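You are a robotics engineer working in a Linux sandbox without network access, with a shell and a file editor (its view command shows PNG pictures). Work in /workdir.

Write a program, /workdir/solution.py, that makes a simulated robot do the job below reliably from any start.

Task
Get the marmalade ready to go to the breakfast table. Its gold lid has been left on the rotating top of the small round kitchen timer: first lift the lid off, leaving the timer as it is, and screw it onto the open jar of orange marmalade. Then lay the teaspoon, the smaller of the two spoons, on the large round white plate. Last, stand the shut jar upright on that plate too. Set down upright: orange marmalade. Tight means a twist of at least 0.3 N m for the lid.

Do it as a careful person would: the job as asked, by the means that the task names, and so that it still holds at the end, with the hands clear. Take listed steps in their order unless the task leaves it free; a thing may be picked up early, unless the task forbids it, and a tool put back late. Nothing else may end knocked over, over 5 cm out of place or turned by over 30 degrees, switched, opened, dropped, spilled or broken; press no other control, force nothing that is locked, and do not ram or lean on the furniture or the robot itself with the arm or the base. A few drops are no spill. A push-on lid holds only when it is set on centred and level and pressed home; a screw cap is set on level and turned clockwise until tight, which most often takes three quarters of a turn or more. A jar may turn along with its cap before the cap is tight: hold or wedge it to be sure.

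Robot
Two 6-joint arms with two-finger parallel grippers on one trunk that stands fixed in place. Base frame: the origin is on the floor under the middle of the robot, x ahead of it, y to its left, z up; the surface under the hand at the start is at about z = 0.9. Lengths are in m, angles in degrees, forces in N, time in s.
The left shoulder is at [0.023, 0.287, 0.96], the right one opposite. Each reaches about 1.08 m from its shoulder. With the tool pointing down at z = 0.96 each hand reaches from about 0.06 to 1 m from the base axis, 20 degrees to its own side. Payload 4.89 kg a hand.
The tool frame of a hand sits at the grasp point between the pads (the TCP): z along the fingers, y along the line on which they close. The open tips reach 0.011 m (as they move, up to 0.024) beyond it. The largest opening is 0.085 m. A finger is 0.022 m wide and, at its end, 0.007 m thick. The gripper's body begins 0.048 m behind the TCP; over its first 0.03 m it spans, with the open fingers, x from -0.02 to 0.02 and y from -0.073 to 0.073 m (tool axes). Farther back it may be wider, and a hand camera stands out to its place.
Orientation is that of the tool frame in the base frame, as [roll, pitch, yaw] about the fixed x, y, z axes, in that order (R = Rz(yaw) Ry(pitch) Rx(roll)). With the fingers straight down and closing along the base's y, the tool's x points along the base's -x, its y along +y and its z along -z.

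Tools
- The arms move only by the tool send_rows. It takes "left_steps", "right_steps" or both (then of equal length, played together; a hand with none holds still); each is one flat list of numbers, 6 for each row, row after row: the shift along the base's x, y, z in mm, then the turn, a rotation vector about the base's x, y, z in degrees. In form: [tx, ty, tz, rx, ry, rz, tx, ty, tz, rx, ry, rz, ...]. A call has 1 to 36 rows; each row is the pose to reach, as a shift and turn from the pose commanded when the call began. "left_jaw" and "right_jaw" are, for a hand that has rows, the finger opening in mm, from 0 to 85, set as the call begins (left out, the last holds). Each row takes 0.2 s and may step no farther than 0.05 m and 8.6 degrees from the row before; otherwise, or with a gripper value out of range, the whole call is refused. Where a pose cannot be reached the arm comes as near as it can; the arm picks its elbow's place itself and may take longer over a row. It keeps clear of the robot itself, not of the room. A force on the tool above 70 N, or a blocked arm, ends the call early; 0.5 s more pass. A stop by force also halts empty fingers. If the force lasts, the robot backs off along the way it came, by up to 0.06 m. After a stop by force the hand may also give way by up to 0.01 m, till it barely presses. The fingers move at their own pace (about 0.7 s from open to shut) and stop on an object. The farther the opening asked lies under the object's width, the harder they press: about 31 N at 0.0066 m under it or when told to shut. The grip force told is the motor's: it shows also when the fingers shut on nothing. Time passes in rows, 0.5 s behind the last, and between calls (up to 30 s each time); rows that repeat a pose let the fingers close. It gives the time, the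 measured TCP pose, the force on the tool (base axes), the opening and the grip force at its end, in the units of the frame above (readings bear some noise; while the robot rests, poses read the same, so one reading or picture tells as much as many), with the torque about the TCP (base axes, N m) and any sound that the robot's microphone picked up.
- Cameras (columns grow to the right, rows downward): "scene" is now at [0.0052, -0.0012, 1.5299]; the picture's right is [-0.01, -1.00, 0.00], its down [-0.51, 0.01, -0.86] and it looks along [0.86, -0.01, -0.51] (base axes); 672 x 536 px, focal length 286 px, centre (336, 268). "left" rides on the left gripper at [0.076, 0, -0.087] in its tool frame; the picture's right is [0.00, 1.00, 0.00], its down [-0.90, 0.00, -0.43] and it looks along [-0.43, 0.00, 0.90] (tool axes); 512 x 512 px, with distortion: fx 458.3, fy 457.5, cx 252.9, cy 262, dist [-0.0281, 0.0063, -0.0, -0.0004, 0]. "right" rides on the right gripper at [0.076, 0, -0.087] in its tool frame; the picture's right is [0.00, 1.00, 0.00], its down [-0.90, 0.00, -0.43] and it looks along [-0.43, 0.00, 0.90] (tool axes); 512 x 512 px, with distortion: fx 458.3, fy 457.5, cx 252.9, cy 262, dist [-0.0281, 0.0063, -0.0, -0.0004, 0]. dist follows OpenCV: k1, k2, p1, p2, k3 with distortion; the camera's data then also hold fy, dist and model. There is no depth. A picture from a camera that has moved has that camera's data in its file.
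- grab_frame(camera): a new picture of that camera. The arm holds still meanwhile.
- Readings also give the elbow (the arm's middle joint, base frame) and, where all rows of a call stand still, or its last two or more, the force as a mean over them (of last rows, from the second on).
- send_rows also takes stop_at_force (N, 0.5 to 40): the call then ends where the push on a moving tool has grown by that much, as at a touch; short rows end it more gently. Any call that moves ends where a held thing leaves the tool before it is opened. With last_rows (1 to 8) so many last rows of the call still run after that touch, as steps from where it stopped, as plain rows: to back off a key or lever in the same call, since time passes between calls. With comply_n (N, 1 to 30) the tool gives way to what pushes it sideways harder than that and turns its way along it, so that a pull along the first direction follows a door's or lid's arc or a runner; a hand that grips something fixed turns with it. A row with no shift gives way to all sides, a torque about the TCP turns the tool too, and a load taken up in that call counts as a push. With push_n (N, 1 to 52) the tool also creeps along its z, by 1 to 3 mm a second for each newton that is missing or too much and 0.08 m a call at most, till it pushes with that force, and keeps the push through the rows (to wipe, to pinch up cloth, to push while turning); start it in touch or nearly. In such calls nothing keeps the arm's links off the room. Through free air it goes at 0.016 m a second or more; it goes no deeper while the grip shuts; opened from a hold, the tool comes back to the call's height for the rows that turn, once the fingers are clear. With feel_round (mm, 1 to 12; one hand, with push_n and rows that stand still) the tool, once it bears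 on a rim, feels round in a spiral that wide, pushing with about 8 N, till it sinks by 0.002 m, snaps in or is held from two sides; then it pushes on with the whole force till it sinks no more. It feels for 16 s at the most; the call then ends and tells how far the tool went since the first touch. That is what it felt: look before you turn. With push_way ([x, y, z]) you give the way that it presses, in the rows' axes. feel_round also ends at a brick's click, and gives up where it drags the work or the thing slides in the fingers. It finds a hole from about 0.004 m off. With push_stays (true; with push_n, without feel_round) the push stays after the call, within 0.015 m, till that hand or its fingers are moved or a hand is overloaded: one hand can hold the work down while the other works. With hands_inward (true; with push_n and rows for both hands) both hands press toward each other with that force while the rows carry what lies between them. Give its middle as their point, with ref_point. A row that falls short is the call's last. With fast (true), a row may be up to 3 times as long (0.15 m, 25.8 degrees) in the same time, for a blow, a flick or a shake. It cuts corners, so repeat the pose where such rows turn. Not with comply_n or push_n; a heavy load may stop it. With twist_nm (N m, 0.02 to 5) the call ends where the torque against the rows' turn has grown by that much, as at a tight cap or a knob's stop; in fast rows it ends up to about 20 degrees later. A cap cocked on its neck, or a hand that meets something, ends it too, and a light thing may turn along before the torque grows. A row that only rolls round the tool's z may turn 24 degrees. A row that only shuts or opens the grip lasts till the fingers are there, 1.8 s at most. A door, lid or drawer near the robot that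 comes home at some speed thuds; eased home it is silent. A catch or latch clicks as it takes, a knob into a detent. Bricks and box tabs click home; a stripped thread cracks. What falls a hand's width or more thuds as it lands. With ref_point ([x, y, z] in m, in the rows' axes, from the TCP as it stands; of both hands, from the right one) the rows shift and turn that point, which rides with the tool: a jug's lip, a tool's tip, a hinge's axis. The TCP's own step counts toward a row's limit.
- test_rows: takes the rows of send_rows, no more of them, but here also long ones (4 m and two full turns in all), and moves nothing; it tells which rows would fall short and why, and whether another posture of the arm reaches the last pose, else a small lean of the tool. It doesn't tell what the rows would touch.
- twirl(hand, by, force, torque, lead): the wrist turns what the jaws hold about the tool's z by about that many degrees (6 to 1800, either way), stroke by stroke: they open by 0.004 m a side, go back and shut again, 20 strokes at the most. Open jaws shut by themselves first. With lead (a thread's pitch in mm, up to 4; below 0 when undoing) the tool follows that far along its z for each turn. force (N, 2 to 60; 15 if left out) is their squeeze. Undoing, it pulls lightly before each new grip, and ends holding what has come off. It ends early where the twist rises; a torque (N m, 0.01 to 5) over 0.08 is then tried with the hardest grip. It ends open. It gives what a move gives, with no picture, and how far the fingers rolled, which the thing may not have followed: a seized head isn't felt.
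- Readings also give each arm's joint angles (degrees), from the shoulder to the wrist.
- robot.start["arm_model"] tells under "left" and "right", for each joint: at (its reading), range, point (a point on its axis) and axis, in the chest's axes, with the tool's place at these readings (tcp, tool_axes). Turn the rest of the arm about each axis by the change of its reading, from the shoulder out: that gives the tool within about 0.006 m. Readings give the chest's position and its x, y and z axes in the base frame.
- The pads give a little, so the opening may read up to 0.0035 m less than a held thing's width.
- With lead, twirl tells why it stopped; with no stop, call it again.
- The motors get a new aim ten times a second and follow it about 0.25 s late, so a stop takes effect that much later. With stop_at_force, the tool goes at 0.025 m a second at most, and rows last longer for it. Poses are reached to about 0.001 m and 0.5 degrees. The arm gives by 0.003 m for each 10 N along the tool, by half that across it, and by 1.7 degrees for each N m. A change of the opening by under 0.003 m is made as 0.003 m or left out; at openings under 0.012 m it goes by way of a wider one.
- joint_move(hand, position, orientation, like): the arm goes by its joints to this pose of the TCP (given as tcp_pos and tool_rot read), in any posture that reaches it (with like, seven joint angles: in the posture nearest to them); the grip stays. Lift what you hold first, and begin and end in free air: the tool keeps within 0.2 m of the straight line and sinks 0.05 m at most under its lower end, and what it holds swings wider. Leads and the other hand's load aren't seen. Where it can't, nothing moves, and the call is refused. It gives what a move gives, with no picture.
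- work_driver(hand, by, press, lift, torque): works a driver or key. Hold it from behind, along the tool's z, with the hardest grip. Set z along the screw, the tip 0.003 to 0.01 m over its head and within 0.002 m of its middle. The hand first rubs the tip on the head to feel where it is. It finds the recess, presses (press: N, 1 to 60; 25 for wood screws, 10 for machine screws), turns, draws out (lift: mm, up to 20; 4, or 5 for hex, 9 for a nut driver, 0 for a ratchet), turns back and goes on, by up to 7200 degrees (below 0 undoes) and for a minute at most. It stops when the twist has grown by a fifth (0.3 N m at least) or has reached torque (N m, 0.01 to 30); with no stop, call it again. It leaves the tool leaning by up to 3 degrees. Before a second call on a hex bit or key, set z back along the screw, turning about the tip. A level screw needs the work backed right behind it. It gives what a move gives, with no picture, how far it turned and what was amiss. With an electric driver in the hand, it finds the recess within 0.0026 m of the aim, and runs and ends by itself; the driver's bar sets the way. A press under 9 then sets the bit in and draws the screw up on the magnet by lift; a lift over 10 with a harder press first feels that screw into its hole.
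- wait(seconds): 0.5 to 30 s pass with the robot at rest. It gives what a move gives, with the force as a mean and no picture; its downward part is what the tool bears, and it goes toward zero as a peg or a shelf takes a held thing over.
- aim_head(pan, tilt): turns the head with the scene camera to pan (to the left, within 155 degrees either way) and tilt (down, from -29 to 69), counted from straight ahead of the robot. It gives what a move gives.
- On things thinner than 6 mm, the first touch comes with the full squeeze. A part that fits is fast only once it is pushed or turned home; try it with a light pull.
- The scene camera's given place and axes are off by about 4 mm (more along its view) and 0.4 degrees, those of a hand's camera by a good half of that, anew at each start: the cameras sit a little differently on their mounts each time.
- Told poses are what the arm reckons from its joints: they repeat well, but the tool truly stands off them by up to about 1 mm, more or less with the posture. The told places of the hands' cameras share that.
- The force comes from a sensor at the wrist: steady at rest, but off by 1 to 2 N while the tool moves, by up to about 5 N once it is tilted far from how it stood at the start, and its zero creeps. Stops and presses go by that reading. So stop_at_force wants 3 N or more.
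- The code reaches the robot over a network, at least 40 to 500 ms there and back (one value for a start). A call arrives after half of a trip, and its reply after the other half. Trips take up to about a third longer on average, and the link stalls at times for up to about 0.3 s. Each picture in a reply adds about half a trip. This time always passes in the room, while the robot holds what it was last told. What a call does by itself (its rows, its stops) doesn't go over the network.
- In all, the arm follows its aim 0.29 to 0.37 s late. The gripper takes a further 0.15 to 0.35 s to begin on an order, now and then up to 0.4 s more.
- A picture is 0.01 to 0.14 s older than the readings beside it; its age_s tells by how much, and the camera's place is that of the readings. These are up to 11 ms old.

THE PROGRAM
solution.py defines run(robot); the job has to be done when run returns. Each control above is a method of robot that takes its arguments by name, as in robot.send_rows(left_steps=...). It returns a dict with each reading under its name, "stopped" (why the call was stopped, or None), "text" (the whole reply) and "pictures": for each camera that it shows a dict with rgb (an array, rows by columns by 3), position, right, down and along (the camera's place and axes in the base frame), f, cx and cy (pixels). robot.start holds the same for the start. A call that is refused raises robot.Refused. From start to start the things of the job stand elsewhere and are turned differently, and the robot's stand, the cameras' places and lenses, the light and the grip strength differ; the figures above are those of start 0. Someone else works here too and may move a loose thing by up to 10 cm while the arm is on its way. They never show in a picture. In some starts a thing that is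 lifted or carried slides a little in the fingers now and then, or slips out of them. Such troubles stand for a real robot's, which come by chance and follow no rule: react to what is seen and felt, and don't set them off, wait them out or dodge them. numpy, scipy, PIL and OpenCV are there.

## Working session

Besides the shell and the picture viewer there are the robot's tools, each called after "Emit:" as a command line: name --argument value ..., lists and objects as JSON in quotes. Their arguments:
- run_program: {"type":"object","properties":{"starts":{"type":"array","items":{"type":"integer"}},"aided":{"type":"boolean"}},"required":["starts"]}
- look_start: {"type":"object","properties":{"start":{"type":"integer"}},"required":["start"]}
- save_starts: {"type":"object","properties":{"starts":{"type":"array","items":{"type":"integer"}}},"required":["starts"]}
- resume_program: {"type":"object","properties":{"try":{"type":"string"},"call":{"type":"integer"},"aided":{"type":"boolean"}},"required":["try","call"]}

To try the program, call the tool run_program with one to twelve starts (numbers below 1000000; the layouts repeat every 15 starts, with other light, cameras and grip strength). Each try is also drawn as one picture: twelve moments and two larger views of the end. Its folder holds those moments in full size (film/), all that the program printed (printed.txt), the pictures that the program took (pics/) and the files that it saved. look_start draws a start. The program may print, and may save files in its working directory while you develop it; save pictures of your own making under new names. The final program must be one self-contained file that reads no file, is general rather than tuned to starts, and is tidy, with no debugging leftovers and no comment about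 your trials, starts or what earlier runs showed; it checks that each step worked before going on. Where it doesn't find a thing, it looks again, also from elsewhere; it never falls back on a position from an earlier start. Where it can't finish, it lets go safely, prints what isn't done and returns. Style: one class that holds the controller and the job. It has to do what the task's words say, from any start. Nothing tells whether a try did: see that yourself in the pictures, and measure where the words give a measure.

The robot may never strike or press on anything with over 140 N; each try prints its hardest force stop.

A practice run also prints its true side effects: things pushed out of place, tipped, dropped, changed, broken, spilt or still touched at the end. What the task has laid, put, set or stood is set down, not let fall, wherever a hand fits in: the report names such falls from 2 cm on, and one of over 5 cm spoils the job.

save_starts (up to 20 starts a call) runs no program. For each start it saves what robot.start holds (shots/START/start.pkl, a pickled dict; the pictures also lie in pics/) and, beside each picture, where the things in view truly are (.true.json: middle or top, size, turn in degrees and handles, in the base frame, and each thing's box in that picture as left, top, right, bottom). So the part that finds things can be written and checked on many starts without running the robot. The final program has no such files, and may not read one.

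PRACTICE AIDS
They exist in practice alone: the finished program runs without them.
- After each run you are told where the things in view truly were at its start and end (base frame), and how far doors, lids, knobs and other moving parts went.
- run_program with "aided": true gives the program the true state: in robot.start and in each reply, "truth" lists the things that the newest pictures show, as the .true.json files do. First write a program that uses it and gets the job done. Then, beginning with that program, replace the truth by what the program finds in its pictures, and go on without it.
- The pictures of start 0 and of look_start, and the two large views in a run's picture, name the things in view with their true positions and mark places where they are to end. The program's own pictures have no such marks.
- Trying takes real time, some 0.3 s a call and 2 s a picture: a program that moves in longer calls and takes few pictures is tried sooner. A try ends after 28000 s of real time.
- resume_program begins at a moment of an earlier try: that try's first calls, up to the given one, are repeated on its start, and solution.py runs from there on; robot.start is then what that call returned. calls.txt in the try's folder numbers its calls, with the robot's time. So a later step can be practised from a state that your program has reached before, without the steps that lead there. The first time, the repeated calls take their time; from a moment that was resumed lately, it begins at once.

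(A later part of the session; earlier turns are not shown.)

Emit:
run_program --starts '[6000,6001,6002,6003,6004,6005,6006,6007,6008,6009,6010,6011]' --aided false

```text
start 6000: the program ran to its end; ended at 371 s after 165 calls; force stops 0; side effects: none; picture: runs/052_start6000/film.png
truly, at the start (base frame, m): orange marmalade jar middle [0.6, -0.013, 0.951], turned 6.0 degrees; teaspoon middle [0.561, -0.205, 0.907], turned -109.0 degrees; dinner plate middle [0.85, -0.04, 0.912], turned -90.0 degrees; kitchen timer middle [0.619, 0.137, 0.917], turned -70.0 degrees; lid middle [0.619, 0.137, 0.964], turned -70.0 degrees; dial middle [0.619, 0.137, 0.948], turned to 0.0 degrees (shut 0.0, open 355.0); cereal bowl middle [0.915, 0.215, 0.934], turned -90.0 degrees; spoon middle [0.855, 0.335, 0.909], turned -16.0 degrees; cutlery drawer middle [0.709, 0.15, 0.754], slid to 0.0 (shut 0.0, open 0.4); mug middle [0.84, -0.37, 0.947], turned -125.0 degrees
truly, at the end (base frame, m): orange marmalade jar middle [0.868, -0.018, 0.958], turned 5.0 degrees; teaspoon middle [0.828, -0.074, 0.914], turned 143.0 degrees; dinner plate middle [0.85, -0.04, 0.912], turned -90.0 degrees; kitchen timer middle [0.619, 0.137, 0.917], turned -70.0 degrees; tumbler middle [0.7, -0.57, 0.946], turned -90.0 degrees; dial middle [0.619, 0.137, 0.948], turned to 0.0 degrees (shut 0.0, open 355.0)
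truly, parts that move: dial turns from 0 (shut) to 355 (open) degrees: 0 at the start, 0 to 0 on the way, 0 at the end; cutlery drawer slides from 0 (shut) to 400 (open) mm: 0 at the start, 0 to 0 on the way, 0 at the end; utensil drawer slides from 0 (shut) to 400 (open) mm: 0 at the start, 0 to 0 on the way, 0 at the end; kettle lid turns from 0 (shut) to 82 (open) degrees: -0 at the start, -0 to -0 on the way, -0 at the end; kettle switch turns from 0 (shut) to 14 (open) degrees: 0 at the start, 0 to 0 on the way, 0 at the end; food cupboard door turns from 0 (shut) to 100 (open) degrees: 0 at the start, 0 to 0 on the way, 0 at the end
Done: the jar is shut tight and stands on the plate beside the teaspoon.

start 6001: the program ran to its end; ended at 344 s after 162 calls; force stops 0; side effects: none; picture: runs/052_start6001/film.png
truly, at the start (base frame, m): orange marmalade jar middle [0.596, 0.056, 0.951], turned -51.0 degrees; teaspoon middle [0.609, -0.226, 0.907], turned -115.0 degrees; dinner plate middle [0.807, 0.04, 0.912], turned 90.0 degrees; kitchen timer middle [0.659, 0.302, 0.917], turned -100.0 degrees; lid middle [0.659, 0.302, 0.964], turned -100.0 degrees; dial middle [0.659, 0.302, 0.948], turned to 0.0 degrees (shut 0.0, open 355.0); cereal bowl middle [0.865, 0.315, 0.934], turned -90.0 degrees; spoon middle [0.805, 0.435, 0.909], turned -16.0 degrees; cutlery drawer middle [0.659, 0.25, 0.754], slid to 0.0 (shut 0.0, open 0.4)
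truly, at the end (base frame, m): orange marmalade jar middle [0.828, 0.058, 0.958], turned -51.0 degrees; teaspoon middle [0.778, 0.008, 0.913], turned -44.0 degrees; dinner plate middle [0.807, 0.04, 0.912], turned 90.0 degrees; kitchen timer middle [0.659, 0.302, 0.917], turned -100.0 degrees; tumbler middle [0.65, -0.47, 0.946], turned -90.0 degrees; dial middle [0.659, 0.302, 0.948], turned to 0.0 degrees (shut 0.0, open 355.0); dish brush middle [0.78, -0.5, 0.92], turned -82.0 degrees
truly, parts that move: dial turns from 0 (shut) to 355 (open) degrees: 0 at the start, 0 to 0 on the way, 0 at the end; cutlery drawer slides from 0 (shut) to 400 (open) mm: 0 at the start, 0 to 0 on the way, 0 at the end; kettle switch turns from 0 (shut) to 14 (open) degrees: 0 at the start, 0 to 0 on the way, 0 at the end; utensil drawer slides from 0 (shut) to 400 (open) mm: 0 at the start, 0 to 0 on the way, 0 at the end; kettle lid turns from 0 (shut) to 82 (open) degrees: -0 at the start, -0 to -0 on the way, -0 at the end; food cupboard door turns from 0 (shut) to 100 (open) degrees: 0 at the start, 0 to 0 on the way, 0 at the end
Done: the jar is shut tight and stands on the plate beside the teaspoon.

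start 6002: the program ran to its end; ended at 387 s after 165 calls; force stops 0; side effects: none; picture: runs/052_start6002/film.png
truly, at the start (base frame, m): orange marmalade jar middle [0.576, -0.028, 0.951], turned -76.0 degrees; teaspoon middle [0.632, -0.275, 0.907], turned -179.0 degrees; dinner plate middle [0.85, 0.01, 0.912], turned -90.0 degrees; kitchen timer middle [0.709, 0.227, 0.917], turned 62.0 degrees; lid middle [0.709, 0.227, 0.964], turned 62.0 degrees; dial middle [0.709, 0.227, 0.948], turned to 0.0 degrees (shut 0.0, open 355.0); tumbler middle [0.7, -0.52, 0.946], turned -90.0 degrees; cereal bowl middle [0.915, 0.265, 0.934], turned -90.0 degrees; cutlery drawer middle [0.709, 0.2, 0.754], slid to 0.0 (shut 0.0, open 0.4); mug middle [0.84, -0.32, 0.947], turned -125.0 degrees; spoon middle [0.855, 0.385, 0.909], turned -16.0 degrees
truly, at the end (base frame, m): orange marmalade jar middle [0.867, 0.031, 0.958], turned -75.0 degrees; teaspoon middle [0.82, -0.024, 0.913], turned -46.0 degrees; dinner plate middle [0.85, 0.01, 0.912], turned -90.0 degrees; kitchen timer middle [0.709, 0.227, 0.917], turned 62.0 degrees; tumbler middle [0.7, -0.52, 0.946], turned -90.0 degrees; dial middle [0.709, 0.227, 0.948], turned to 0.0 degrees (shut 0.0, open 355.0)
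truly, parts that move: dial turns from 0 (shut) to 355 (open) degrees: 0 at the start, 0 to 0 on the way, 0 at the end; cutlery drawer slides from 0 (shut) to 400 (open) mm: 0 at the start, 0 to 0 on the way, 0 at the end; utensil drawer slides from 0 (shut) to 400 (open) mm: 0 at the start, 0 to 0 on the way, 0 at the end; kettle lid turns from 0 (shut) to 82 (open) degrees: -0 at the start, -0 to -0 on the way, -0 at the end; kettle switch turns from 0 (shut) to 14 (open) degrees: 0 at the start, 0 to 0 on the way, 0 at the end; food cupboard door turns from 0 (shut) to 100 (open) degrees: 0 at the start, 0 to 0 on the way, 0 at the end
Done: the jar is shut tight and stands on the plate beside the teaspoon.

start 6003: the program ran to its end; ended at 405 s after 162 calls; force stops 0; side effects: none; picture: runs/052_start6003/film.png
truly, at the start (base frame, m): orange marmalade jar middle [0.555, -0.029, 0.951], turned 153.0 degrees; teaspoon middle [0.597, -0.22, 0.907], turned 46.0 degrees; dinner plate middle [0.8, 0.01, 0.912], turned -90.0 degrees; kitchen timer middle [0.54, 0.231, 0.917], turned -23.0 degrees; lid middle [0.54, 0.231, 0.964], turned -23.0 degrees; dial middle [0.54, 0.231, 0.948], turned to 0.0 degrees (shut 0.0, open 355.0); mug middle [0.79, -0.32, 0.947], turned -125.0 degrees; tumbler middle [0.65, -0.52, 0.946], turned -90.0 degrees; cereal bowl middle [0.865, 0.265, 0.934], turned -90.0 degrees; spoon middle [0.805, 0.385, 0.909], turned -16.0 degrees; cutlery drawer middle [0.659, 0.2, 0.754], slid to 0.0 (shut 0.0, open 0.4)
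truly, at the end (base frame, m): orange marmalade jar middle [0.817, 0.034, 0.958], turned 153.0 degrees; teaspoon middle [0.772, -0.023, 0.913], turned -44.0 degrees; dinner plate middle [0.8, 0.01, 0.912], turned -90.0 degrees; kitchen timer middle [0.541, 0.231, 0.917], turned -23.0 degrees; tumbler middle [0.65, -0.52, 0.946], turned -90.0 degrees; dial middle [0.541, 0.231, 0.948], turned to 0.0 degrees (shut 0.0, open 355.0); dish brush middle [0.78, -0.55, 0.92], turned -82.0 degrees
truly, parts that move: dial turns from 0 (shut) to 355 (open) degrees: 0 at the start, 0 to 0 on the way, 0 at the end; cutlery drawer slides from 0 (shut) to 400 (open) mm: 0 at the start, 0 to 0 on the way, 0 at the end; kettle switch turns from 0 (shut) to 14 (open) degrees: 0 at the start, 0 to 0 on the way, 0 at the end; utensil drawer slides from 0 (shut) to 400 (open) mm: 0 at the start, 0 to 0 on the way, 0 at the end; kettle lid turns from 0 (shut) to 82 (open) degrees: -0 at the start, -0 to -0 on the way, -0 at the end; food cupboard door turns from 0 (shut) to 100 (open) degrees: 0 at the start, 0 to 0 on the way, 0 at the end
Done: the jar is shut tight and stands on the plate beside the teaspoon.

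start 6004: the program ran to its end; ended at 374 s after 164 calls; force stops 0; side effects: none; picture: runs/052_start6004/film.png
truly, at the start (base frame, m): orange marmalade jar middle [0.594, -0.023, 0.951], turned 14.0 degrees; teaspoon middle [0.57, -0.265, 0.907], turned 134.0 degrees; dinner plate middle [0.85, -0.04, 0.912], turned -90.0 degrees; kitchen timer middle [0.675, 0.235, 0.917], turned 143.0 degrees; lid middle [0.675, 0.235, 0.964], turned 143.0 degrees; dial middle [0.675, 0.235, 0.948], turned to 0.0 degrees (shut 0.0, open 355.0); mug middle [0.84, -0.37, 0.947], turned -125.0 degrees; tumbler middle [0.7, -0.57, 0.946], turned -90.0 degrees
truly, at the end (base frame, m): orange marmalade jar middle [0.868, -0.017, 0.958], turned 15.0 degrees; teaspoon middle [0.823, -0.071, 0.913], turned 140.0 degrees; dinner plate middle [0.85, -0.04, 0.912], turned -90.0 degrees; kitchen timer middle [0.675, 0.235, 0.917], turned 143.0 degrees; tumbler middle [0.7, -0.57, 0.946], turned -90.0 degrees; dial middle [0.675, 0.235, 0.948], turned to 0.0 degrees (shut 0.0, open 355.0)
truly, parts that move: dial turns from 0 (shut) to 355 (open) degrees: 0 at the start, 0 to 0 on the way, 0 at the end; cutlery drawer slides from 0 (shut) to 400 (open) mm: 0 at the start, 0 to 0 on the way, 0 at the end; utensil drawer slides from 0 (shut) to 400 (open) mm: 0 at the start, 0 to 0 on the way, 0 at the end; kettle lid turns from 0 (shut) to 82 (open) degrees: -0 at the start, -0 to -0 on the way, -0 at the end; kettle switch turns from 0 (shut) to 14 (open) degrees: 0 at the start, 0 to 0 on the way, 0 at the end; food cupboard door turns from 0 (shut) to 100 (open) degrees: 0 at the start, 0 to 0 on the way, 0 at the end
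Done: the jar is shut tight and stands on the plate beside the teaspoon.

start 6005: the program ran to its end; ended at 510 s after 194 calls; force stops 0; side effects: none; picture: runs/052_start6005/film.png
truly, at the start (base frame, m): orange marmalade jar middle [0.484, -0.084, 0.951], turned -122.0 degrees; teaspoon middle [0.566, -0.103, 0.907], turned -90.0 degrees; dinner plate middle [0.75, -0.04, 0.912], turned -90.0 degrees; kitchen timer middle [0.493, 0.117, 0.917], turned -146.0 degrees; lid middle [0.493, 0.117, 0.964], turned -146.0 degrees; dial middle [0.493, 0.117, 0.948], turned to 0.0 degrees (shut 0.0, open 355.0); mug middle [0.74, -0.37, 0.947], turned -125.0 degrees; tumbler middle [0.6, -0.57, 0.946], turned -90.0 degrees; kettle switch middle [0.903, -0.326, 0.938], turned to 0.0 degrees (shut 0.0, open 14.0); mug middle [0.9, -0.468, 0.947], turned -90.0 degrees; dish brush middle [0.73, -0.6, 0.92], turned -82.0 degrees; cereal bowl middle [0.815, 0.215, 0.934], turned -90.0 degrees; kettle lid middle [1.0, -0.274, 1.115], turned to -0.0 degrees (shut 0.0, open 82.0); spoon middle [0.755, 0.335, 0.909], turned -16.0 degrees; kettle middle [1.0, -0.302, 1.014], turned -90.0 degrees; dish cloth middle [0.885, -0.585, 0.903], its own corners [[0.804, -0.514, 0.901], [0.803, -0.521, 0.903], [0.807, -0.519, 0.904], [0.811, -0.516, 0.906]], 27% lying open
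truly, at the end (base frame, m): orange marmalade jar middle [0.768, -0.02, 0.958], turned -122.0 degrees; teaspoon middle [0.727, -0.074, 0.914], turned 143.0 degrees; dinner plate middle [0.75, -0.04, 0.912], turned -90.0 degrees; kitchen timer middle [0.493, 0.117, 0.917], turned -146.0 degrees; tumbler middle [0.6, -0.57, 0.946], turned -90.0 degrees; mug middle [0.74, -0.37, 0.947], turned -125.0 degrees; milk pan middle [0.76, 0.62, 0.949], turned 90.0 degrees; dish brush middle [0.73, -0.6, 0.92], turned -82.0 degrees; dial middle [0.493, 0.117, 0.948], turned to 0.0 degrees (shut 0.0, open 355.0)
truly, parts that move: dial turns from 0 (shut) to 355 (open) degrees: 0 at the start, 0 to 0 on the way, 0 at the end; kettle switch turns from 0 (shut) to 14 (open) degrees: 0 at the start, 0 to 0 on the way, 0 at the end; kettle lid turns from 0 (shut) to 82 (open) degrees: -0 at the start, -0 to -0 on the way, -0 at the end; cutlery drawer slides from 0 (shut) to 400 (open) mm: 0 at the start, 0 to 0 on the way, 0 at the end; utensil drawer slides from 0 (shut) to 400 (open) mm: 0 at the start, 0 to 0 on the way, 0 at the end
Done: the jar is shut tight and stands on the plate beside the teaspoon.

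start 6006: the program ran to its end; ended at 357 s after 164 calls; force stops 0; side effects: none; picture: runs/052_start6006/film.png
truly, at the start (base frame, m): orange marmalade jar middle [0.572, 0.012, 0.951], turned -131.0 degrees; teaspoon middle [0.646, -0.27, 0.907], turned 118.0 degrees; dinner plate middle [0.85, 0.01, 0.912], turned -90.0 degrees; kitchen timer middle [0.719, 0.273, 0.917], turned -65.0 degrees; lid middle [0.719, 0.273, 0.964], turned -65.0 degrees; dial middle [0.719, 0.273, 0.948], turned to 0.0 degrees (shut 0.0, open 355.0)
truly, at the end (base frame, m): orange marmalade jar middle [0.867, 0.032, 0.958], turned -132.0 degrees; teaspoon middle [0.823, -0.023, 0.913], turned 143.0 degrees; dinner plate middle [0.85, 0.01, 0.912], turned -90.0 degrees; kitchen timer middle [0.719, 0.273, 0.917], turned -64.0 degrees; tumbler middle [0.7, -0.52, 0.946], turned -90.0 degrees; dial middle [0.719, 0.273, 0.948], turned to 0.0 degrees (shut 0.0, open 355.0)
truly, parts that move: dial turns from 0 (shut) to 355 (open) degrees: 0 at the start, 0 to 0 on the way, 0 at the end; cutlery drawer slides from 0 (shut) to 400 (open) mm: 0 at the start, 0 to 0 on the way, 0 at the end; utensil drawer slides from 0 (shut) to 400 (open) mm: 0 at the start, 0 to 0 on the way, 0 at the end; kettle lid turns from 0 (shut) to 82 (open) degrees: -0 at the start, -0 to -0 on the way, -0 at the end; kettle switch turns from 0 (shut) to 14 (open) degrees: 0 at the start, 0 to 0 on the way, 0 at the end; food cupboard door turns from 0 (shut) to 100 (open) degrees: 0 at the start, 0 to 0 on the way, 0 at the end
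Done: the jar is shut tight and stands on the plate beside the teaspoon.

start 6007: the program ran to its end; ended at 348 s after 164 calls; force stops 0; side effects: none; picture: runs/052_start6007/film.png
truly, at the start (base frame, m): orange marmalade jar middle [0.471, 0.079, 0.951], turned 73.0 degrees; teaspoon middle [0.481, -0.085, 0.907], turned 40.0 degrees; dinner plate middle [0.717, -0.017, 0.912], turned 87.0 degrees; kitchen timer middle [0.609, 0.324, 0.917], turned 61.0 degrees; lid middle [0.609, 0.324, 0.964], turned 60.0 degrees; dial middle [0.609, 0.324, 0.948], turned to 0.0 degrees (shut 0.0, open 355.0); mug middle [0.74, -0.27, 0.947], turned -125.0 degrees; cereal bowl middle [0.815, 0.315, 0.934], turned -90.0 degrees
truly, at the end (base frame, m): orange marmalade jar middle [0.737, -0.002, 0.958], turned 72.0 degrees; teaspoon middle [0.691, -0.054, 0.913], turned -39.0 degrees; dinner plate middle [0.717, -0.017, 0.912], turned 87.0 degrees; kitchen timer middle [0.609, 0.324, 0.917], turned 61.0 degrees; tumbler middle [0.6, -0.47, 0.946], turned -90.0 degrees; dial middle [0.609, 0.324, 0.948], turned to 0.0 degrees (shut 0.0, open 355.0); dish brush middle [0.73, -0.5, 0.92], turned -82.0 degrees; spoon middle [0.755, 0.435, 0.909], turned -16.0 degrees; milk pan middle [0.76, 0.72, 0.949], turned 90.0 degrees; mug middle [0.74, -0.27, 0.947], turned -125.0 degrees
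truly, parts that move: dial turns from 0 (shut) to 355 (open) degrees: 0 at the start, 0 to 0 on the way, 0 at the end; cutlery drawer slides from 0 (shut) to 400 (open) mm: 0 at the start, 0 to 0 on the way, 0 at the end; utensil drawer slides from 0 (shut) to 400 (open) mm: 0 at the start, 0 to 0 on the way, 0 at the end; kettle lid turns from 0 (shut) to 82 (open) degrees: -0 at the start, -0 to -0 on the way, -0 at the end; kettle switch turns from 0 (shut) to 14 (open) degrees: 0 at the start, 0 to 0 on the way, 0 at the end
Done: the jar is shut tight and stands on the plate beside the teaspoon.

start 6008: the program ran to its end; ended at 372 s after 163 calls; force stops 0; side effects: none; picture: runs/052_start6008/film.png
truly, at the start (base frame, m): orange marmalade jar middle [0.585, 0.029, 0.951], turned -118.0 degrees; teaspoon middle [0.697, -0.206, 0.907], turned 119.0 degrees; dinner plate middle [0.85, 0.06, 0.912], turned -90.0 degrees; kitchen timer middle [0.756, 0.274, 0.917], turned 95.0 degrees; lid middle [0.756, 0.274, 0.964], turned 95.0 degrees; dial middle [0.756, 0.274, 0.948], turned to 0.0 degrees (shut 0.0, open 355.0); tumbler middle [0.7, -0.47, 0.946], turned -90.0 degrees; mug middle [0.84, -0.27, 0.947], turned -125.0 degrees; cereal bowl middle [0.915, 0.315, 0.934], turned -90.0 degrees
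truly, at the end (base frame, m): orange marmalade jar middle [0.866, 0.084, 0.958], turned -120.0 degrees; teaspoon middle [0.825, 0.025, 0.914], turned 144.0 degrees; dinner plate middle [0.85, 0.06, 0.912], turned -90.0 degrees; kitchen timer middle [0.756, 0.274, 0.917], turned 95.0 degrees; tumbler middle [0.7, -0.47, 0.946], turned -90.0 degrees; dial middle [0.756, 0.274, 0.948], turned to 0.0 degrees (shut 0.0, open 355.0)
truly, parts that move: dial turns from 0 (shut) to 355 (open) degrees: 0 at the start, 0 to 0 on the way, 0 at the end; cutlery drawer slides from 0 (shut) to 400 (open) mm: 0 at the start, 0 to 0 on the way, 0 at the end; kettle switch turns from 0 (shut) to 14 (open) degrees: 0 at the start, 0 to 0 on the way, 0 at the end; utensil drawer slides from 0 (shut) to 400 (open) mm: 0 at the start, 0 to 0 on the way, 0 at the end; kettle lid turns from 0 (shut) to 82 (open) degrees: -0 at the start, -0 to -0 on the way, -0 at the end
Done: the jar is shut tight and stands on the plate beside the teaspoon.

start 6009: the program ran to its end; ended at 354 s after 163 calls; force stops 0; side effects: none; picture: runs/052_start6009/film.png
truly, at the start (base frame, m): orange marmalade jar middle [0.545, 0.013, 0.951], turned -72.0 degrees; teaspoon middle [0.538, -0.17, 0.907], turned -80.0 degrees; dinner plate middle [0.788, -0.048, 0.912], turned 5.0 degrees; kitchen timer middle [0.68, 0.225, 0.917], turned 75.0 degrees; lid middle [0.68, 0.225, 0.964], turned 75.0 degrees; dial middle [0.68, 0.225, 0.948], turned to 0.0 degrees (shut 0.0, open 355.0); mug middle [0.79, -0.32, 0.947], turned -125.0 degrees; tumbler middle [0.65, -0.52, 0.946], turned -90.0 degrees
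truly, at the end (base frame, m): orange marmalade jar middle [0.811, -0.029, 0.958], turned -71.0 degrees; teaspoon middle [0.76, -0.075, 0.913], turned -44.0 degrees; dinner plate middle [0.788, -0.048, 0.912], turned 5.0 degrees; kitchen timer middle [0.68, 0.225, 0.917], turned 75.0 degrees; tumbler middle [0.65, -0.52, 0.946], turned -90.0 degrees; dial middle [0.68, 0.225, 0.948], turned to 0.0 degrees (shut 0.0, open 355.0); dish brush middle [0.78, -0.55, 0.92], turned -82.0 degrees
truly, parts that move: dial turns from 0 (shut) to 355 (open) degrees: 0 at the start, 0 to 0 on the way, 0 at the end; cutlery drawer slides from 0 (shut) to 400 (open) mm: 0 at the start, 0 to 0 on the way, 0 at the end; utensil drawer slides from 0 (shut) to 400 (open) mm: 0 at the start, 0 to 0 on the way, 0 at the end; kettle lid turns from 0 (shut) to 82 (open) degrees: -0 at the start, -0 to -0 on the way, -0 at the end; kettle switch turns from 0 (shut) to 14 (open) degrees: 0 at the start, 0 to 0 on the way, 0 at the end; food cupboard door turns from 0 (shut) to 100 (open) degrees: 0 at the start, 0 to 0 on the way, 0 at the end
Done: the jar is shut tight and stands on the plate beside the teaspoon.

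start 6010: the program ran to its end; ended at 400 s after 181 calls; force stops 0; side effects: none; picture: runs/052_start6010/film.png
truly, at the start (base frame, m): orange marmalade jar middle [0.499, 0.128, 0.951], turned 5.0 degrees; teaspoon middle [0.45, -0.196, 0.907], turned -68.0 degrees; dinner plate middle [0.75, 0.06, 0.912], turned -90.0 degrees; kitchen timer middle [0.44, 0.299, 0.917], turned -82.0 degrees; lid middle [0.44, 0.299, 0.964], turned -82.0 degrees; dial middle [0.44, 0.299, 0.948], turned to 0.0 degrees (shut 0.0, open 355.0); cereal bowl middle [0.815, 0.315, 0.934], turned -90.0 degrees; spoon middle [0.755, 0.435, 0.909], turned -16.0 degrees; mug middle [0.74, -0.27, 0.947], turned -125.0 degrees; fork middle [0.775, 0.525, 0.911], turned 18.0 degrees; cutlery drawer middle [0.609, 0.25, 0.754], slid to 0.0 (shut 0.0, open 0.4)
truly, at the end (base frame, m): orange marmalade jar middle [0.773, 0.079, 0.958], turned 4.0 degrees; teaspoon middle [0.725, 0.025, 0.913], turned -39.0 degrees; dinner plate middle [0.75, 0.06, 0.912], turned -90.0 degrees; kitchen timer middle [0.44, 0.299, 0.917], turned -82.0 degrees; dial middle [0.44, 0.299, 0.948], turned to 0.0 degrees (shut 0.0, open 355.0); tumbler middle [0.6, -0.47, 0.946], turned -90.0 degrees; dish brush middle [0.73, -0.5, 0.92], turned -82.0 degrees; spoon middle [0.755, 0.435, 0.909], turned -16.0 degrees; mug middle [0.74, -0.27, 0.947], turned -125.0 degrees; milk pan middle [0.76, 0.72, 0.949], turned 90.0 degrees
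truly, parts that move: dial turns from 0 (shut) to 355 (open) degrees: 0 at the start, 0 to 0 on the way, 0 at the end; cutlery drawer slides from 0 (shut) to 400 (open) mm: 0 at the start, 0 to 0 on the way, 0 at the end; utensil drawer slides from 0 (shut) to 400 (open) mm: 0 at the start, 0 to 0 on the way, 0 at the end; kettle lid turns from 0 (shut) to 82 (open) degrees: -0 at the start, -0 to -0 on the way, -0 at the end; kettle switch turns from 0 (shut) to 14 (open) degrees: 0 at the start, 0 to 0 on the way, 0 at the end; food cupboard door turns from 0 (shut) to 100 (open) degrees: 0 at the start, 0 to 0 on the way, 0 at the end
Done: the jar is shut tight and stands on the plate beside the teaspoon.

start 6011: the program ran to its end; ended at 460 s after 200 calls; force stops 0; side effects: none; picture: runs/052_start6011/film.png
truly, at the start (base frame, m): orange marmalade jar middle [0.577, 0.009, 0.951], turned -8.0 degrees; teaspoon middle [0.556, -0.243, 0.907], turned 75.0 degrees; dinner plate middle [0.8, 0.01, 0.912], turned -90.0 degrees; kitchen timer middle [0.493, 0.21, 0.917], turned -141.0 degrees; lid middle [0.493, 0.21, 0.964], turned -141.0 degrees; dial middle [0.493, 0.21, 0.948], turned to 0.0 degrees (shut 0.0, open 355.0); mug middle [0.79, -0.32, 0.947], turned -125.0 degrees; tumbler middle [0.65, -0.52, 0.946], turned -90.0 degrees
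truly, at the end (base frame, m): orange marmalade jar middle [0.816, 0.03, 0.958], turned -9.0 degrees; teaspoon middle [0.773, -0.024, 0.913], turned -42.0 degrees; dinner plate middle [0.8, 0.01, 0.912], turned -90.0 degrees; kitchen timer middle [0.494, 0.21, 0.917], turned -141.0 degrees; tumbler middle [0.65, -0.52, 0.946], turned -90.0 degrees; dial middle [0.494, 0.21, 0.948], turned to 0.1 degrees (shut 0.0, open 355.0); dish brush middle [0.78, -0.55, 0.92], turned -82.0 degrees
truly, parts that move: dial turns from 0 (shut) to 355 (open) degrees: 0 at the start, 0 to 0.1 on the way, 0.1 at the end; cutlery drawer slides from 0 (shut) to 400 (open) mm: 0 at the start, 0 to 0 on the way, 0 at the end; kettle switch turns from 0 (shut) to 14 (open) degrees: 0 at the start, 0 to 0 on the way, 0 at the end; utensil drawer slides from 0 (shut) to 400 (open) mm: 0 at the start, 0 to 0 on the way, 0 at the end; kettle lid turns from 0 (shut) to 82 (open) degrees: -0 at the start, -0 to -0 on the way, -0 at the end; food cupboard door turns from 0 (shut) to 100 (open) degrees: 0 at the start, 0 to 0 on the way, 0 at the end
Done: the jar is shut tight and stands on the plate beside the teaspoon.
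```

Emit:
run_program --starts '[6012,6013,6014,7501,7503,7505,7507,7509,7510,7512,7513,7514]' --aided false

```text
start 6012: the program ran to its end; ended at 535 s after 246 calls; force stops 0; side effects: none; picture: runs/053_start6012/film.png
truly, at the start (base frame, m): orange marmalade jar middle [0.576, 0.048, 0.951], turned -15.0 degrees; teaspoon middle [0.796, -0.164, 0.907], turned 8.0 degrees; dinner plate middle [0.852, 0.021, 0.912], turned 91.0 degrees; kitchen timer middle [0.619, 0.174, 0.917], turned 120.0 degrees; lid middle [0.619, 0.174, 0.964], turned 120.0 degrees; dial middle [0.619, 0.174, 0.948], turned to 0.0 degrees (shut 0.0, open 355.0); mug middle [0.84, -0.32, 0.947], turned -125.0 degrees; tumbler middle [0.7, -0.52, 0.946], turned -90.0 degrees
truly, at the end (base frame, m): orange marmalade jar middle [0.577, 0.048, 0.951], turned -16.0 degrees; teaspoon middle [0.8, -0.248, 0.907], turned 32.0 degrees; dinner plate middle [0.852, 0.021, 0.912], turned 91.0 degrees; kitchen timer middle [0.619, 0.174, 0.917], turned 120.0 degrees; tumbler middle [0.7, -0.52, 0.946], turned -90.0 degrees; dial middle [0.619, 0.174, 0.948], turned to 0.0 degrees (shut 0.0, open 355.0)
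truly, parts that move: dial turns from 0 (shut) to 355 (open) degrees: 0 at the start, 0 to 0 on the way, 0 at the end; cutlery drawer slides from 0 (shut) to 400 (open) mm: 0 at the start, 0 to 0 on the way, 0 at the end; utensil drawer slides from 0 (shut) to 400 (open) mm: 0 at the start, 0 to 0 on the way, 0 at the end; kettle lid turns from 0 (shut) to 82 (open) degrees: -0 at the start, -0 to -0 on the way, -0 at the end; kettle switch turns from 0 (shut) to 14 (open) degrees: 0 at the start, 0 to 0 on the way, 0 at the end
Not done: the teaspoon is not on the plate; the jar is not standing on the plate beside the teaspoon (the teaspoon could not be laid down).

start 6013: the program ran to its end; ended at 436 s after 180 calls; force stops 0; side effects: none; picture: runs/053_start6013/film.png
truly, at the start (base frame, m): orange marmalade jar middle [0.51, 0.019, 0.951], turned 31.0 degrees; teaspoon middle [0.598, -0.178, 0.907], turned -168.0 degrees; dinner plate middle [0.8, 0.01, 0.912], turned -90.0 degrees; kitchen timer middle [0.65, 0.244, 0.917], turned -118.0 degrees; lid middle [0.65, 0.244, 0.964], turned -118.0 degrees; dial middle [0.65, 0.244, 0.948], turned to 0.0 degrees (shut 0.0, open 355.0); spoon middle [0.805, 0.385, 0.909], turned -16.0 degrees; cereal bowl middle [0.865, 0.265, 0.934], turned -90.0 degrees; mug middle [0.79, -0.32, 0.947], turned -125.0 degrees; fork middle [0.825, 0.475, 0.911], turned 18.0 degrees; cutlery drawer middle [0.659, 0.2, 0.754], slid to 0.0 (shut 0.0, open 0.4); tumbler middle [0.65, -0.52, 0.946], turned -90.0 degrees
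truly, at the end (base frame, m): orange marmalade jar middle [0.826, 0.025, 0.958], turned 30.0 degrees; teaspoon middle [0.766, -0.02, 0.913], turned -53.0 degrees; dinner plate middle [0.8, 0.01, 0.912], turned -90.0 degrees; kitchen timer middle [0.65, 0.244, 0.917], turned -118.0 degrees; tumbler middle [0.65, -0.52, 0.946], turned -90.0 degrees; dial middle [0.65, 0.244, 0.948], turned to 0.0 degrees (shut 0.0, open 355.0); dish brush middle [0.78, -0.55, 0.92], turned -82.0 degrees
truly, parts that move: dial turns from 0 (shut) to 355 (open) degrees: 0 at the start, 0 to 0 on the way, 0 at the end; cutlery drawer slides from 0 (shut) to 400 (open) mm: 0 at the start, 0 to 0 on the way, 0 at the end; utensil drawer slides from 0 (shut) to 400 (open) mm: 0 at the start, 0 to 0 on the way, 0 at the end; kettle lid turns from 0 (shut) to 82 (open) degrees: -0 at the start, -0 to -0 on the way, -0 at the end; kettle switch turns from 0 (shut) to 14 (open) degrees: 0 at the start, 0 to 0 on the way, 0 at the end
Done: the jar is shut tight and stands on the plate beside the teaspoon.

start 6014: the program ran to its end; ended at 448 s after 182 calls; force stops 0; side effects: none; picture: runs/053_start6014/film.png
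truly, at the start (base frame, m): orange marmalade jar middle [0.573, 0.029, 0.951], turned 114.0 degrees; teaspoon middle [0.612, -0.234, 0.907], turned -72.0 degrees; dinner plate middle [0.876, 0.026, 0.912], turned 180.0 degrees; kitchen timer middle [0.792, 0.261, 0.917], turned -170.0 degrees; mug middle [0.84, -0.32, 0.947], turned -125.0 degrees; tumbler middle [0.7, -0.52, 0.946], turned -90.0 degrees; lid middle [0.792, 0.261, 0.964], turned -170.0 degrees
truly, at the end (base frame, m): orange marmalade jar middle [0.896, 0.053, 0.958], turned 111.0 degrees; teaspoon middle [0.853, 0.0, 0.915], turned -28.0 degrees; dinner plate middle [0.876, 0.026, 0.912], turned 180.0 degrees; kitchen timer middle [0.793, 0.261, 0.917], turned -169.0 degrees; tumbler middle [0.7, -0.52, 0.946], turned -90.0 degrees
truly, parts that move: dial turns from 0 (shut) to 355 (open) degrees: 0 at the start, 0 to 0 on the way, 0 at the end; cutlery drawer slides from 0 (shut) to 400 (open) mm: 0 at the start, 0 to 0 on the way, 0 at the end; utensil drawer slides from 0 (shut) to 400 (open) mm: 0 at the start, 0 to 0 on the way, 0 at the end; kettle lid turns from 0 (shut) to 82 (open) degrees: -0 at the start, -0 to -0 on the way, -0 at the end; kettle switch turns from 0 (shut) to 14 (open) degrees: 0 at the start, 0 to 0 on the way, 0 at the end; food cupboard door turns from 0 (shut) to 100 (open) degrees: 0 at the start, 0 to 0 on the way, 0 at the end
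Done: the jar is shut tight and stands on the plate beside the teaspoon.

start 7501: the program ran to its end; ended at 342 s after 164 calls; force stops 0; side effects: none; picture: runs/053_start7501/film.png
truly, at the start (base frame, m): orange marmalade jar middle [0.596, 0.056, 0.951], turned -51.0 degrees; teaspoon middle [0.609, -0.226, 0.907], turned -115.0 degrees; dinner plate middle [0.807, 0.04, 0.912], turned 90.0 degrees; kitchen timer middle [0.659, 0.302, 0.917], turned -100.0 degrees; lid middle [0.659, 0.302, 0.964], turned -100.0 degrees; dial middle [0.659, 0.302, 0.948], turned to 0.0 degrees (shut 0.0, open 355.0); mug middle [0.79, -0.27, 0.947], turned -125.0 degrees; tumbler middle [0.65, -0.47, 0.946], turned -90.0 degrees
truly, at the end (base frame, m): orange marmalade jar middle [0.822, 0.061, 0.958], turned -52.0 degrees; teaspoon middle [0.781, 0.006, 0.913], turned -40.0 degrees; dinner plate middle [0.807, 0.04, 0.912], turned 90.0 degrees; kitchen timer middle [0.659, 0.302, 0.917], turned -100.0 degrees; tumbler middle [0.65, -0.47, 0.946], turned -90.0 degrees; dial middle [0.659, 0.302, 0.948], turned to 0.0 degrees (shut 0.0, open 355.0); dish brush middle [0.78, -0.5, 0.92], turned -82.0 degrees
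truly, parts that move: dial turns from 0 (shut) to 355 (open) degrees: 0 at the start, 0 to 0 on the way, 0 at the end; cutlery drawer slides from 0 (shut) to 400 (open) mm: 0 at the start, 0 to 0 on the way, 0 at the end; kettle switch turns from 0 (shut) to 14 (open) degrees: 0 at the start, 0 to 0 on the way, 0 at the end; utensil drawer slides from 0 (shut) to 400 (open) mm: 0 at the start, 0 to 0 on the way, 0 at the end; kettle lid turns from 0 (shut) to 82 (open) degrees: -0 at the start, -0 to -0 on the way, -0 at the end; food cupboard door turns from 0 (shut) to 100 (open) degrees: 0 at the start, 0 to 0 on the way, 0 at the end
Done: the jar is shut tight and stands on the plate beside the teaspoon.

start 7503: the program ran to its end; ended at 410 s after 162 calls; force stops 0; side effects: none; picture: runs/053_start7503/film.png
truly, at the start (base frame, m): orange marmalade jar middle [0.555, -0.029, 0.951], turned 153.0 degrees; teaspoon middle [0.597, -0.22, 0.907], turned 46.0 degrees; dinner plate middle [0.8, 0.01, 0.912], turned -90.0 degrees; kitchen timer middle [0.54, 0.231, 0.917], turned -23.0 degrees; lid middle [0.54, 0.231, 0.964], turned -23.0 degrees; dial middle [0.54, 0.231, 0.948], turned to 0.0 degrees (shut 0.0, open 355.0); mug middle [0.79, -0.32, 0.947], turned -125.0 degrees; tumbler middle [0.65, -0.52, 0.946], turned -90.0 degrees; kettle switch middle [0.953, -0.276, 0.938], turned to 0.0 degrees (shut 0.0, open 14.0); cereal bowl middle [0.865, 0.265, 0.934], turned -90.0 degrees; cutlery drawer middle [0.659, 0.2, 0.754], slid to 0.0 (shut 0.0, open 0.4); spoon middle [0.805, 0.385, 0.909], turned -16.0 degrees; dish brush middle [0.78, -0.55, 0.92], turned -82.0 degrees; mug middle [0.95, -0.418, 0.947], turned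 -90.0 degrees
truly, at the end (base frame, m): orange marmalade jar middle [0.816, 0.032, 0.958], turned 153.0 degrees; teaspoon middle [0.773, -0.027, 0.913], turned -41.0 degrees; dinner plate middle [0.8, 0.01, 0.912], turned -90.0 degrees; kitchen timer middle [0.54, 0.231, 0.917], turned -23.0 degrees; tumbler middle [0.65, -0.52, 0.946], turned -90.0 degrees; dial middle [0.54, 0.231, 0.948], turned to -0.0 degrees (shut 0.0, open 355.0); dish brush middle [0.78, -0.55, 0.92], turned -82.0 degrees
truly, parts that move: dial turns from 0 (shut) to 355 (open) degrees: 0 at the start, 0 to 0 on the way, -0 at the end; kettle switch turns from 0 (shut) to 14 (open) degrees: 0 at the start, 0 to 0 on the way, 0 at the end; cutlery drawer slides from 0 (shut) to 400 (open) mm: 0 at the start, 0 to 0 on the way, 0 at the end; utensil drawer slides from 0 (shut) to 400 (open) mm: 0 at the start, 0 to 0 on the way, 0 at the end; kettle lid turns from 0 (shut) to 82 (open) degrees: -0 at the start, -0 to -0 on the way, -0 at the end; food cupboard door turns from 0 (shut) to 100 (open) degrees: 0 at the start, 0 to 0 on the way, 0 at the end
Done: the jar is shut tight and stands on the plate beside the teaspoon.

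start 7505: the program ran to its end; ended at 403 s after 189 calls; force stops 0; side effects: none; picture: runs/053_start7505/film.png
truly, at the start (base frame, m): orange marmalade jar middle [0.484, -0.084, 0.951], turned -122.0 degrees; teaspoon middle [0.566, -0.103, 0.907], turned -90.0 degrees; dinner plate middle [0.75, -0.04, 0.912], turned -90.0 degrees; kitchen timer middle [0.493, 0.117, 0.917], turned -146.0 degrees; lid middle [0.493, 0.117, 0.964], turned -146.0 degrees; dial middle [0.493, 0.117, 0.948], turned to 0.0 degrees (shut 0.0, open 355.0); mug middle [0.74, -0.37, 0.947], turned -125.0 degrees; tumbler middle [0.6, -0.57, 0.946], turned -90.0 degrees
truly, at the end (base frame, m): orange marmalade jar middle [0.773, -0.02, 0.958], turned -123.0 degrees; teaspoon middle [0.727, -0.072, 0.914], turned 141.0 degrees; dinner plate middle [0.75, -0.04, 0.912], turned -90.0 degrees; kitchen timer middle [0.493, 0.117, 0.917], turned -146.0 degrees; tumbler middle [0.6, -0.57, 0.946], turned -90.0 degrees; mug middle [0.74, -0.37, 0.947], turned -125.0 degrees; milk pan middle [0.76, 0.62, 0.949], turned 90.0 degrees; dish brush middle [0.73, -0.6, 0.92], turned -82.0 degrees; dial middle [0.493, 0.117, 0.948], turned to 0.0 degrees (shut 0.0, open 355.0)
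truly, parts that move: dial turns from 0 (shut) to 355 (open) degrees: 0 at the start, 0 to 0 on the way, 0 at the end; cutlery drawer slides from 0 (shut) to 400 (open) mm: 0 at the start, 0 to 0 on the way, 0 at the end; utensil drawer slides from 0 (shut) to 400 (open) mm: 0 at the start, 0 to 0 on the way, 0 at the end; kettle lid turns from 0 (shut) to 82 (open) degrees: -0 at the start, -0 to -0 on the way, -0 at the end; kettle switch turns from 0 (shut) to 14 (open) degrees: 0 at the start, 0 to 0 on the way, 0 at the end
Done: the jar is shut tight and stands on the plate beside the teaspoon.

start 7507: the program ran to its end; ended at 380 s after 162 calls; force stops 0; side effects: none; picture: runs/053_start7507/film.png
truly, at the start (base frame, m): orange marmalade jar middle [0.471, 0.079, 0.951], turned 73.0 degrees; teaspoon middle [0.481, -0.085, 0.907], turned 40.0 degrees; dinner plate middle [0.717, -0.017, 0.912], turned 87.0 degrees; kitchen timer middle [0.609, 0.324, 0.917], turned 61.0 degrees; lid middle [0.609, 0.324, 0.964], turned 60.0 degrees; dial middle [0.609, 0.324, 0.948], turned to 0.0 degrees (shut 0.0, open 355.0); mug middle [0.74, -0.27, 0.947], turned -125.0 degrees; spoon middle [0.755, 0.435, 0.909], turned -16.0 degrees; cereal bowl middle [0.815, 0.315, 0.934], turned -90.0 degrees; fork middle [0.775, 0.525, 0.911], turned 18.0 degrees; tumbler middle [0.6, -0.47, 0.946], turned -90.0 degrees; milk pan middle [0.76, 0.72, 0.949], turned 90.0 degrees; kettle switch middle [0.903, -0.225, 0.938], turned to 0.0 degrees (shut 0.0, open 14.0)
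truly, at the end (base frame, m): orange marmalade jar middle [0.732, 0.003, 0.958], turned 73.0 degrees; teaspoon middle [0.691, -0.053, 0.913], turned -41.0 degrees; dinner plate middle [0.717, -0.017, 0.912], turned 88.0 degrees; kitchen timer middle [0.61, 0.324, 0.917], turned 61.0 degrees; tumbler middle [0.6, -0.47, 0.946], turned -90.0 degrees; dial middle [0.61, 0.324, 0.948], turned to 0.0 degrees (shut 0.0, open 355.0); dish brush middle [0.73, -0.5, 0.92], turned -82.0 degrees; spoon middle [0.755, 0.435, 0.909], turned -16.0 degrees; milk pan middle [0.76, 0.72, 0.949], turned 90.0 degrees; mug middle [0.74, -0.27, 0.947], turned -125.0 degrees
truly, parts that move: dial turns from 0 (shut) to 355 (open) degrees: 0 at the start, 0 to 0 on the way, 0 at the end; kettle switch turns from 0 (shut) to 14 (open) degrees: 0 at the start, 0 to 0 on the way, 0 at the end; cutlery drawer slides from 0 (shut) to 400 (open) mm: 0 at the start, 0 to 0 on the way, 0 at the end; utensil drawer slides from 0 (shut) to 400 (open) mm: 0 at the start, 0 to 0 on the way, 0 at the end; kettle lid turns from 0 (shut) to 82 (open) degrees: -0 at the start, -0 to -0 on the way, -0 at the end
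Done: the jar is shut tight and stands on the plate beside the teaspoon.

start 7509: the program ran to its end; ended at 422 s after 162 calls; force stops 0; side effects: none; picture: runs/053_start7509/film.png
truly, at the start (base frame, m): orange marmalade jar middle [0.545, 0.013, 0.951], turned -72.0 degrees; teaspoon middle [0.538, -0.17, 0.907], turned -80.0 degrees; dinner plate middle [0.788, -0.048, 0.912], turned 5.0 degrees; kitchen timer middle [0.68, 0.225, 0.917], turned 75.0 degrees; lid middle [0.68, 0.225, 0.964], turned 75.0 degrees; dial middle [0.68, 0.225, 0.948], turned to 0.0 degrees (shut 0.0, open 355.0); cereal bowl middle [0.865, 0.265, 0.934], turned -90.0 degrees; cutlery drawer middle [0.659, 0.2, 0.754], slid to 0.0 (shut 0.0, open 0.4); spoon middle [0.805, 0.385, 0.909], turned -16.0 degrees
truly, at the end (base frame, m): orange marmalade jar middle [0.807, -0.03, 0.958], turned -71.0 degrees; teaspoon middle [0.759, -0.083, 0.913], turned -44.0 degrees; dinner plate middle [0.788, -0.048, 0.912], turned 5.0 degrees; kitchen timer middle [0.68, 0.225, 0.917], turned 75.0 degrees; tumbler middle [0.65, -0.52, 0.946], turned -90.0 degrees; dial middle [0.68, 0.225, 0.948], turned to 0.0 degrees (shut 0.0, open 355.0); dish brush middle [0.78, -0.55, 0.92], turned -82.0 degrees
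truly, parts that move: dial turns from 0 (shut) to 355 (open) degrees: 0 at the start, 0 to 0 on the way, 0 at the end; cutlery drawer slides from 0 (shut) to 400 (open) mm: 0 at the start, 0 to 0 on the way, 0 at the end; utensil drawer slides from 0 (shut) to 400 (open) mm: 0 at the start, 0 to 0 on the way, 0 at the end; kettle lid turns from 0 (shut) to 82 (open) degrees: -0 at the start, -0 to -0 on the way, -0 at the end; kettle switch turns from 0 (shut) to 14 (open) degrees: 0 at the start, 0 to 0 on the way, 0 at the end; food cupboard door turns from 0 (shut) to 100 (open) degrees: 0 at the start, 0 to 0 on the way, 0 at the end
Done: the jar is shut tight and stands on the plate beside the teaspoon.

start 7510: the program ran to its end; ended at 349 s after 163 calls; force stops 0; side effects: none; picture: runs/053_start7510/film.png
truly, at the start (base frame, m): orange marmalade jar middle [0.499, 0.128, 0.951], turned 5.0 degrees; teaspoon middle [0.45, -0.196, 0.907], turned -68.0 degrees; dinner plate middle [0.75, 0.06, 0.912], turned -90.0 degrees; kitchen timer middle [0.44, 0.299, 0.917], turned -82.0 degrees; lid middle [0.44, 0.299, 0.964], turned -82.0 degrees; dial middle [0.44, 0.299, 0.948], turned to 0.0 degrees (shut 0.0, open 355.0); cereal bowl middle [0.815, 0.315, 0.934], turned -90.0 degrees
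truly, at the end (base frame, m): orange marmalade jar middle [0.768, 0.082, 0.958], turned 5.0 degrees; teaspoon middle [0.725, 0.026, 0.913], turned -38.0 degrees; dinner plate middle [0.75, 0.06, 0.912], turned -90.0 degrees; kitchen timer middle [0.441, 0.299, 0.917], turned -82.0 degrees; dial middle [0.441, 0.299, 0.948], turned to 0.1 degrees (shut 0.0, open 355.0); tumbler middle [0.6, -0.47, 0.946], turned -90.0 degrees; dish brush middle [0.73, -0.5, 0.92], turned -82.0 degrees; spoon middle [0.755, 0.435, 0.909], turned -16.0 degrees; milk pan middle [0.76, 0.72, 0.949], turned 90.0 degrees; mug middle [0.74, -0.27, 0.947], turned -125.0 degrees
truly, parts that move: dial turns from 0 (shut) to 355 (open) degrees: 0 at the start, 0 to 0.1 on the way, 0.1 at the end; cutlery drawer slides from 0 (shut) to 400 (open) mm: 0 at the start, 0 to 0 on the way, 0 at the end; utensil drawer slides from 0 (shut) to 400 (open) mm: 0 at the start, 0 to 0 on the way, 0 at the end; kettle lid turns from 0 (shut) to 82 (open) degrees: -0 at the start, -0 to -0 on the way, -0 at the end; kettle switch turns from 0 (shut) to 14 (open) degrees: 0 at the start, 0 to 0 on the way, 0 at the end; food cupboard door turns from 0 (shut) to 100 (open) degrees: 0 at the start, 0 to 0 on the way, 0 at the end
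Done: the jar is shut tight and stands on the plate beside the teaspoon.

start 7512: the program ran to its end; ended at 359 s after 164 calls; force stops 0; side effects: none; picture: runs/053_start7512/film.png
truly, at the start (base frame, m): orange marmalade jar middle [0.576, 0.048, 0.951], turned -15.0 degrees; teaspoon middle [0.796, -0.164, 0.907], turned 8.0 degrees; dinner plate middle [0.852, 0.021, 0.912], turned 91.0 degrees; kitchen timer middle [0.619, 0.174, 0.917], turned 120.0 degrees; lid middle [0.619, 0.174, 0.964], turned 120.0 degrees; dial middle [0.619, 0.174, 0.948], turned to 0.0 degrees (shut 0.0, open 355.0); mug middle [0.84, -0.32, 0.947], turned -125.0 degrees; tumbler middle [0.7, -0.52, 0.946], turned -90.0 degrees
truly, at the end (base frame, m): orange marmalade jar middle [0.872, 0.04, 0.958], turned -15.0 degrees; teaspoon middle [0.821, -0.012, 0.913], turned 142.0 degrees; dinner plate middle [0.852, 0.021, 0.912], turned 91.0 degrees; kitchen timer middle [0.619, 0.174, 0.917], turned 120.0 degrees; tumbler middle [0.7, -0.52, 0.946], turned -90.0 degrees; dial middle [0.619, 0.174, 0.948], turned to 0.0 degrees (shut 0.0, open 355.0)
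truly, parts that move: dial turns from 0 (shut) to 355 (open) degrees: 0 at the start, 0 to 0 on the way, 0 at the end; cutlery drawer slides from 0 (shut) to 400 (open) mm: 0 at the start, 0 to 0 on the way, 0 at the end; utensil drawer slides from 0 (shut) to 400 (open) mm: 0 at the start, 0 to 0 on the way, 0 at the end; kettle lid turns from 0 (shut) to 82 (open) degrees: -0 at the start, -0 to -0 on the way, -0 at the end; kettle switch turns from 0 (shut) to 14 (open) degrees: 0 at the start, 0 to 0 on the way, 0 at the end
Done: the jar is shut tight and stands on the plate beside the teaspoon.

start 7513: the program ran to its end; ended at 403 s after 162 calls; force stops 0; side effects: none; picture: runs/053_start7513/film.png
truly, at the start (base frame, m): orange marmalade jar middle [0.51, 0.019, 0.951], turned 31.0 degrees; teaspoon middle [0.598, -0.178, 0.907], turned -168.0 degrees; dinner plate middle [0.8, 0.01, 0.912], turned -90.0 degrees; kitchen timer middle [0.65, 0.244, 0.917], turned -118.0 degrees; lid middle [0.65, 0.244, 0.964], turned -118.0 degrees; dial middle [0.65, 0.244, 0.948], turned to 0.0 degrees (shut 0.0, open 355.0); mug middle [0.79, -0.32, 0.947], turned -125.0 degrees; spoon middle [0.805, 0.385, 0.909], turned -16.0 degrees; cereal bowl middle [0.865, 0.265, 0.934], turned -90.0 degrees; tumbler middle [0.65, -0.52, 0.946], turned -90.0 degrees; fork middle [0.825, 0.475, 0.911], turned 18.0 degrees
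truly, at the end (base frame, m): orange marmalade jar middle [0.819, 0.031, 0.958], turned 31.0 degrees; teaspoon middle [0.776, -0.026, 0.914], turned 145.0 degrees; dinner plate middle [0.8, 0.01, 0.912], turned -90.0 degrees; kitchen timer middle [0.65, 0.244, 0.917], turned -118.0 degrees; tumbler middle [0.65, -0.52, 0.946], turned -90.0 degrees; dial middle [0.65, 0.244, 0.948], turned to 0.0 degrees (shut 0.0, open 355.0); dish brush middle [0.78, -0.55, 0.92], turned -82.0 degrees
truly, parts that move: dial turns from 0 (shut) to 355 (open) degrees: 0 at the start, 0 to 0 on the way, 0 at the end; cutlery drawer slides from 0 (shut) to 400 (open) mm: 0 at the start, 0 to 0 on the way, 0 at the end; utensil drawer slides from 0 (shut) to 400 (open) mm: 0 at the start, 0 to 0 on the way, 0 at the end; kettle lid turns from 0 (shut) to 82 (open) degrees: -0 at the start, -0 to -0 on the way, -0 at the end; kettle switch turns from 0 (shut) to 14 (open) degrees: 0 at the start, 0 to 0 on the way, 0 at the end
Done: the jar is shut tight and stands on the plate beside the teaspoon.

start 7514: the program ran to its end; ended at 456 s after 202 calls; force stops 0; side effects: none; picture: runs/053_start7514/film.png
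truly, at the start (base frame, m): orange marmalade jar middle [0.573, 0.029, 0.951], turned 114.0 degrees; teaspoon middle [0.612, -0.234, 0.907], turned -72.0 degrees; dinner plate middle [0.876, 0.026, 0.912], turned 180.0 degrees; kitchen timer middle [0.792, 0.261, 0.917], turned -170.0 degrees; mug middle [0.84, -0.32, 0.947], turned -125.0 degrees; tumbler middle [0.7, -0.52, 0.946], turned -90.0 degrees; lid middle [0.792, 0.261, 0.964], turned -170.0 degrees; dial middle [0.792, 0.261, 0.948], turned to 0.0 degrees (shut 0.0, open 355.0)
truly, at the end (base frame, m): orange marmalade jar middle [0.896, 0.044, 0.958], turned 114.0 degrees; teaspoon middle [0.846, -0.01, 0.914], turned -44.0 degrees; dinner plate middle [0.876, 0.026, 0.912], turned 180.0 degrees; kitchen timer middle [0.792, 0.261, 0.917], turned -170.0 degrees; tumbler middle [0.7, -0.52, 0.946], turned -90.0 degrees
truly, parts that move: dial turns from 0 (shut) to 355 (open) degrees: 0 at the start, 0 to 0 on the way, 0 at the end; cutlery drawer slides from 0 (shut) to 400 (open) mm: 0 at the start, 0 to 0 on the way, 0 at the end; utensil drawer slides from 0 (shut) to 400 (open) mm: 0 at the start, 0 to 0 on the way, 0 at the end; kettle lid turns from 0 (shut) to 82 (open) degrees: -0 at the start, -0 to -0 on the way, -0 at the end; kettle switch turns from 0 (shut) to 14 (open) degrees: 0 at the start, 0 to 0 on the way, 0 at the end; food cupboard door turns from 0 (shut) to 100 (open) degrees: 0 at the start, 0 to 0 on the way, 0 at the end
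Done: the jar is shut tight and stands on the plate beside the teaspoon.
```

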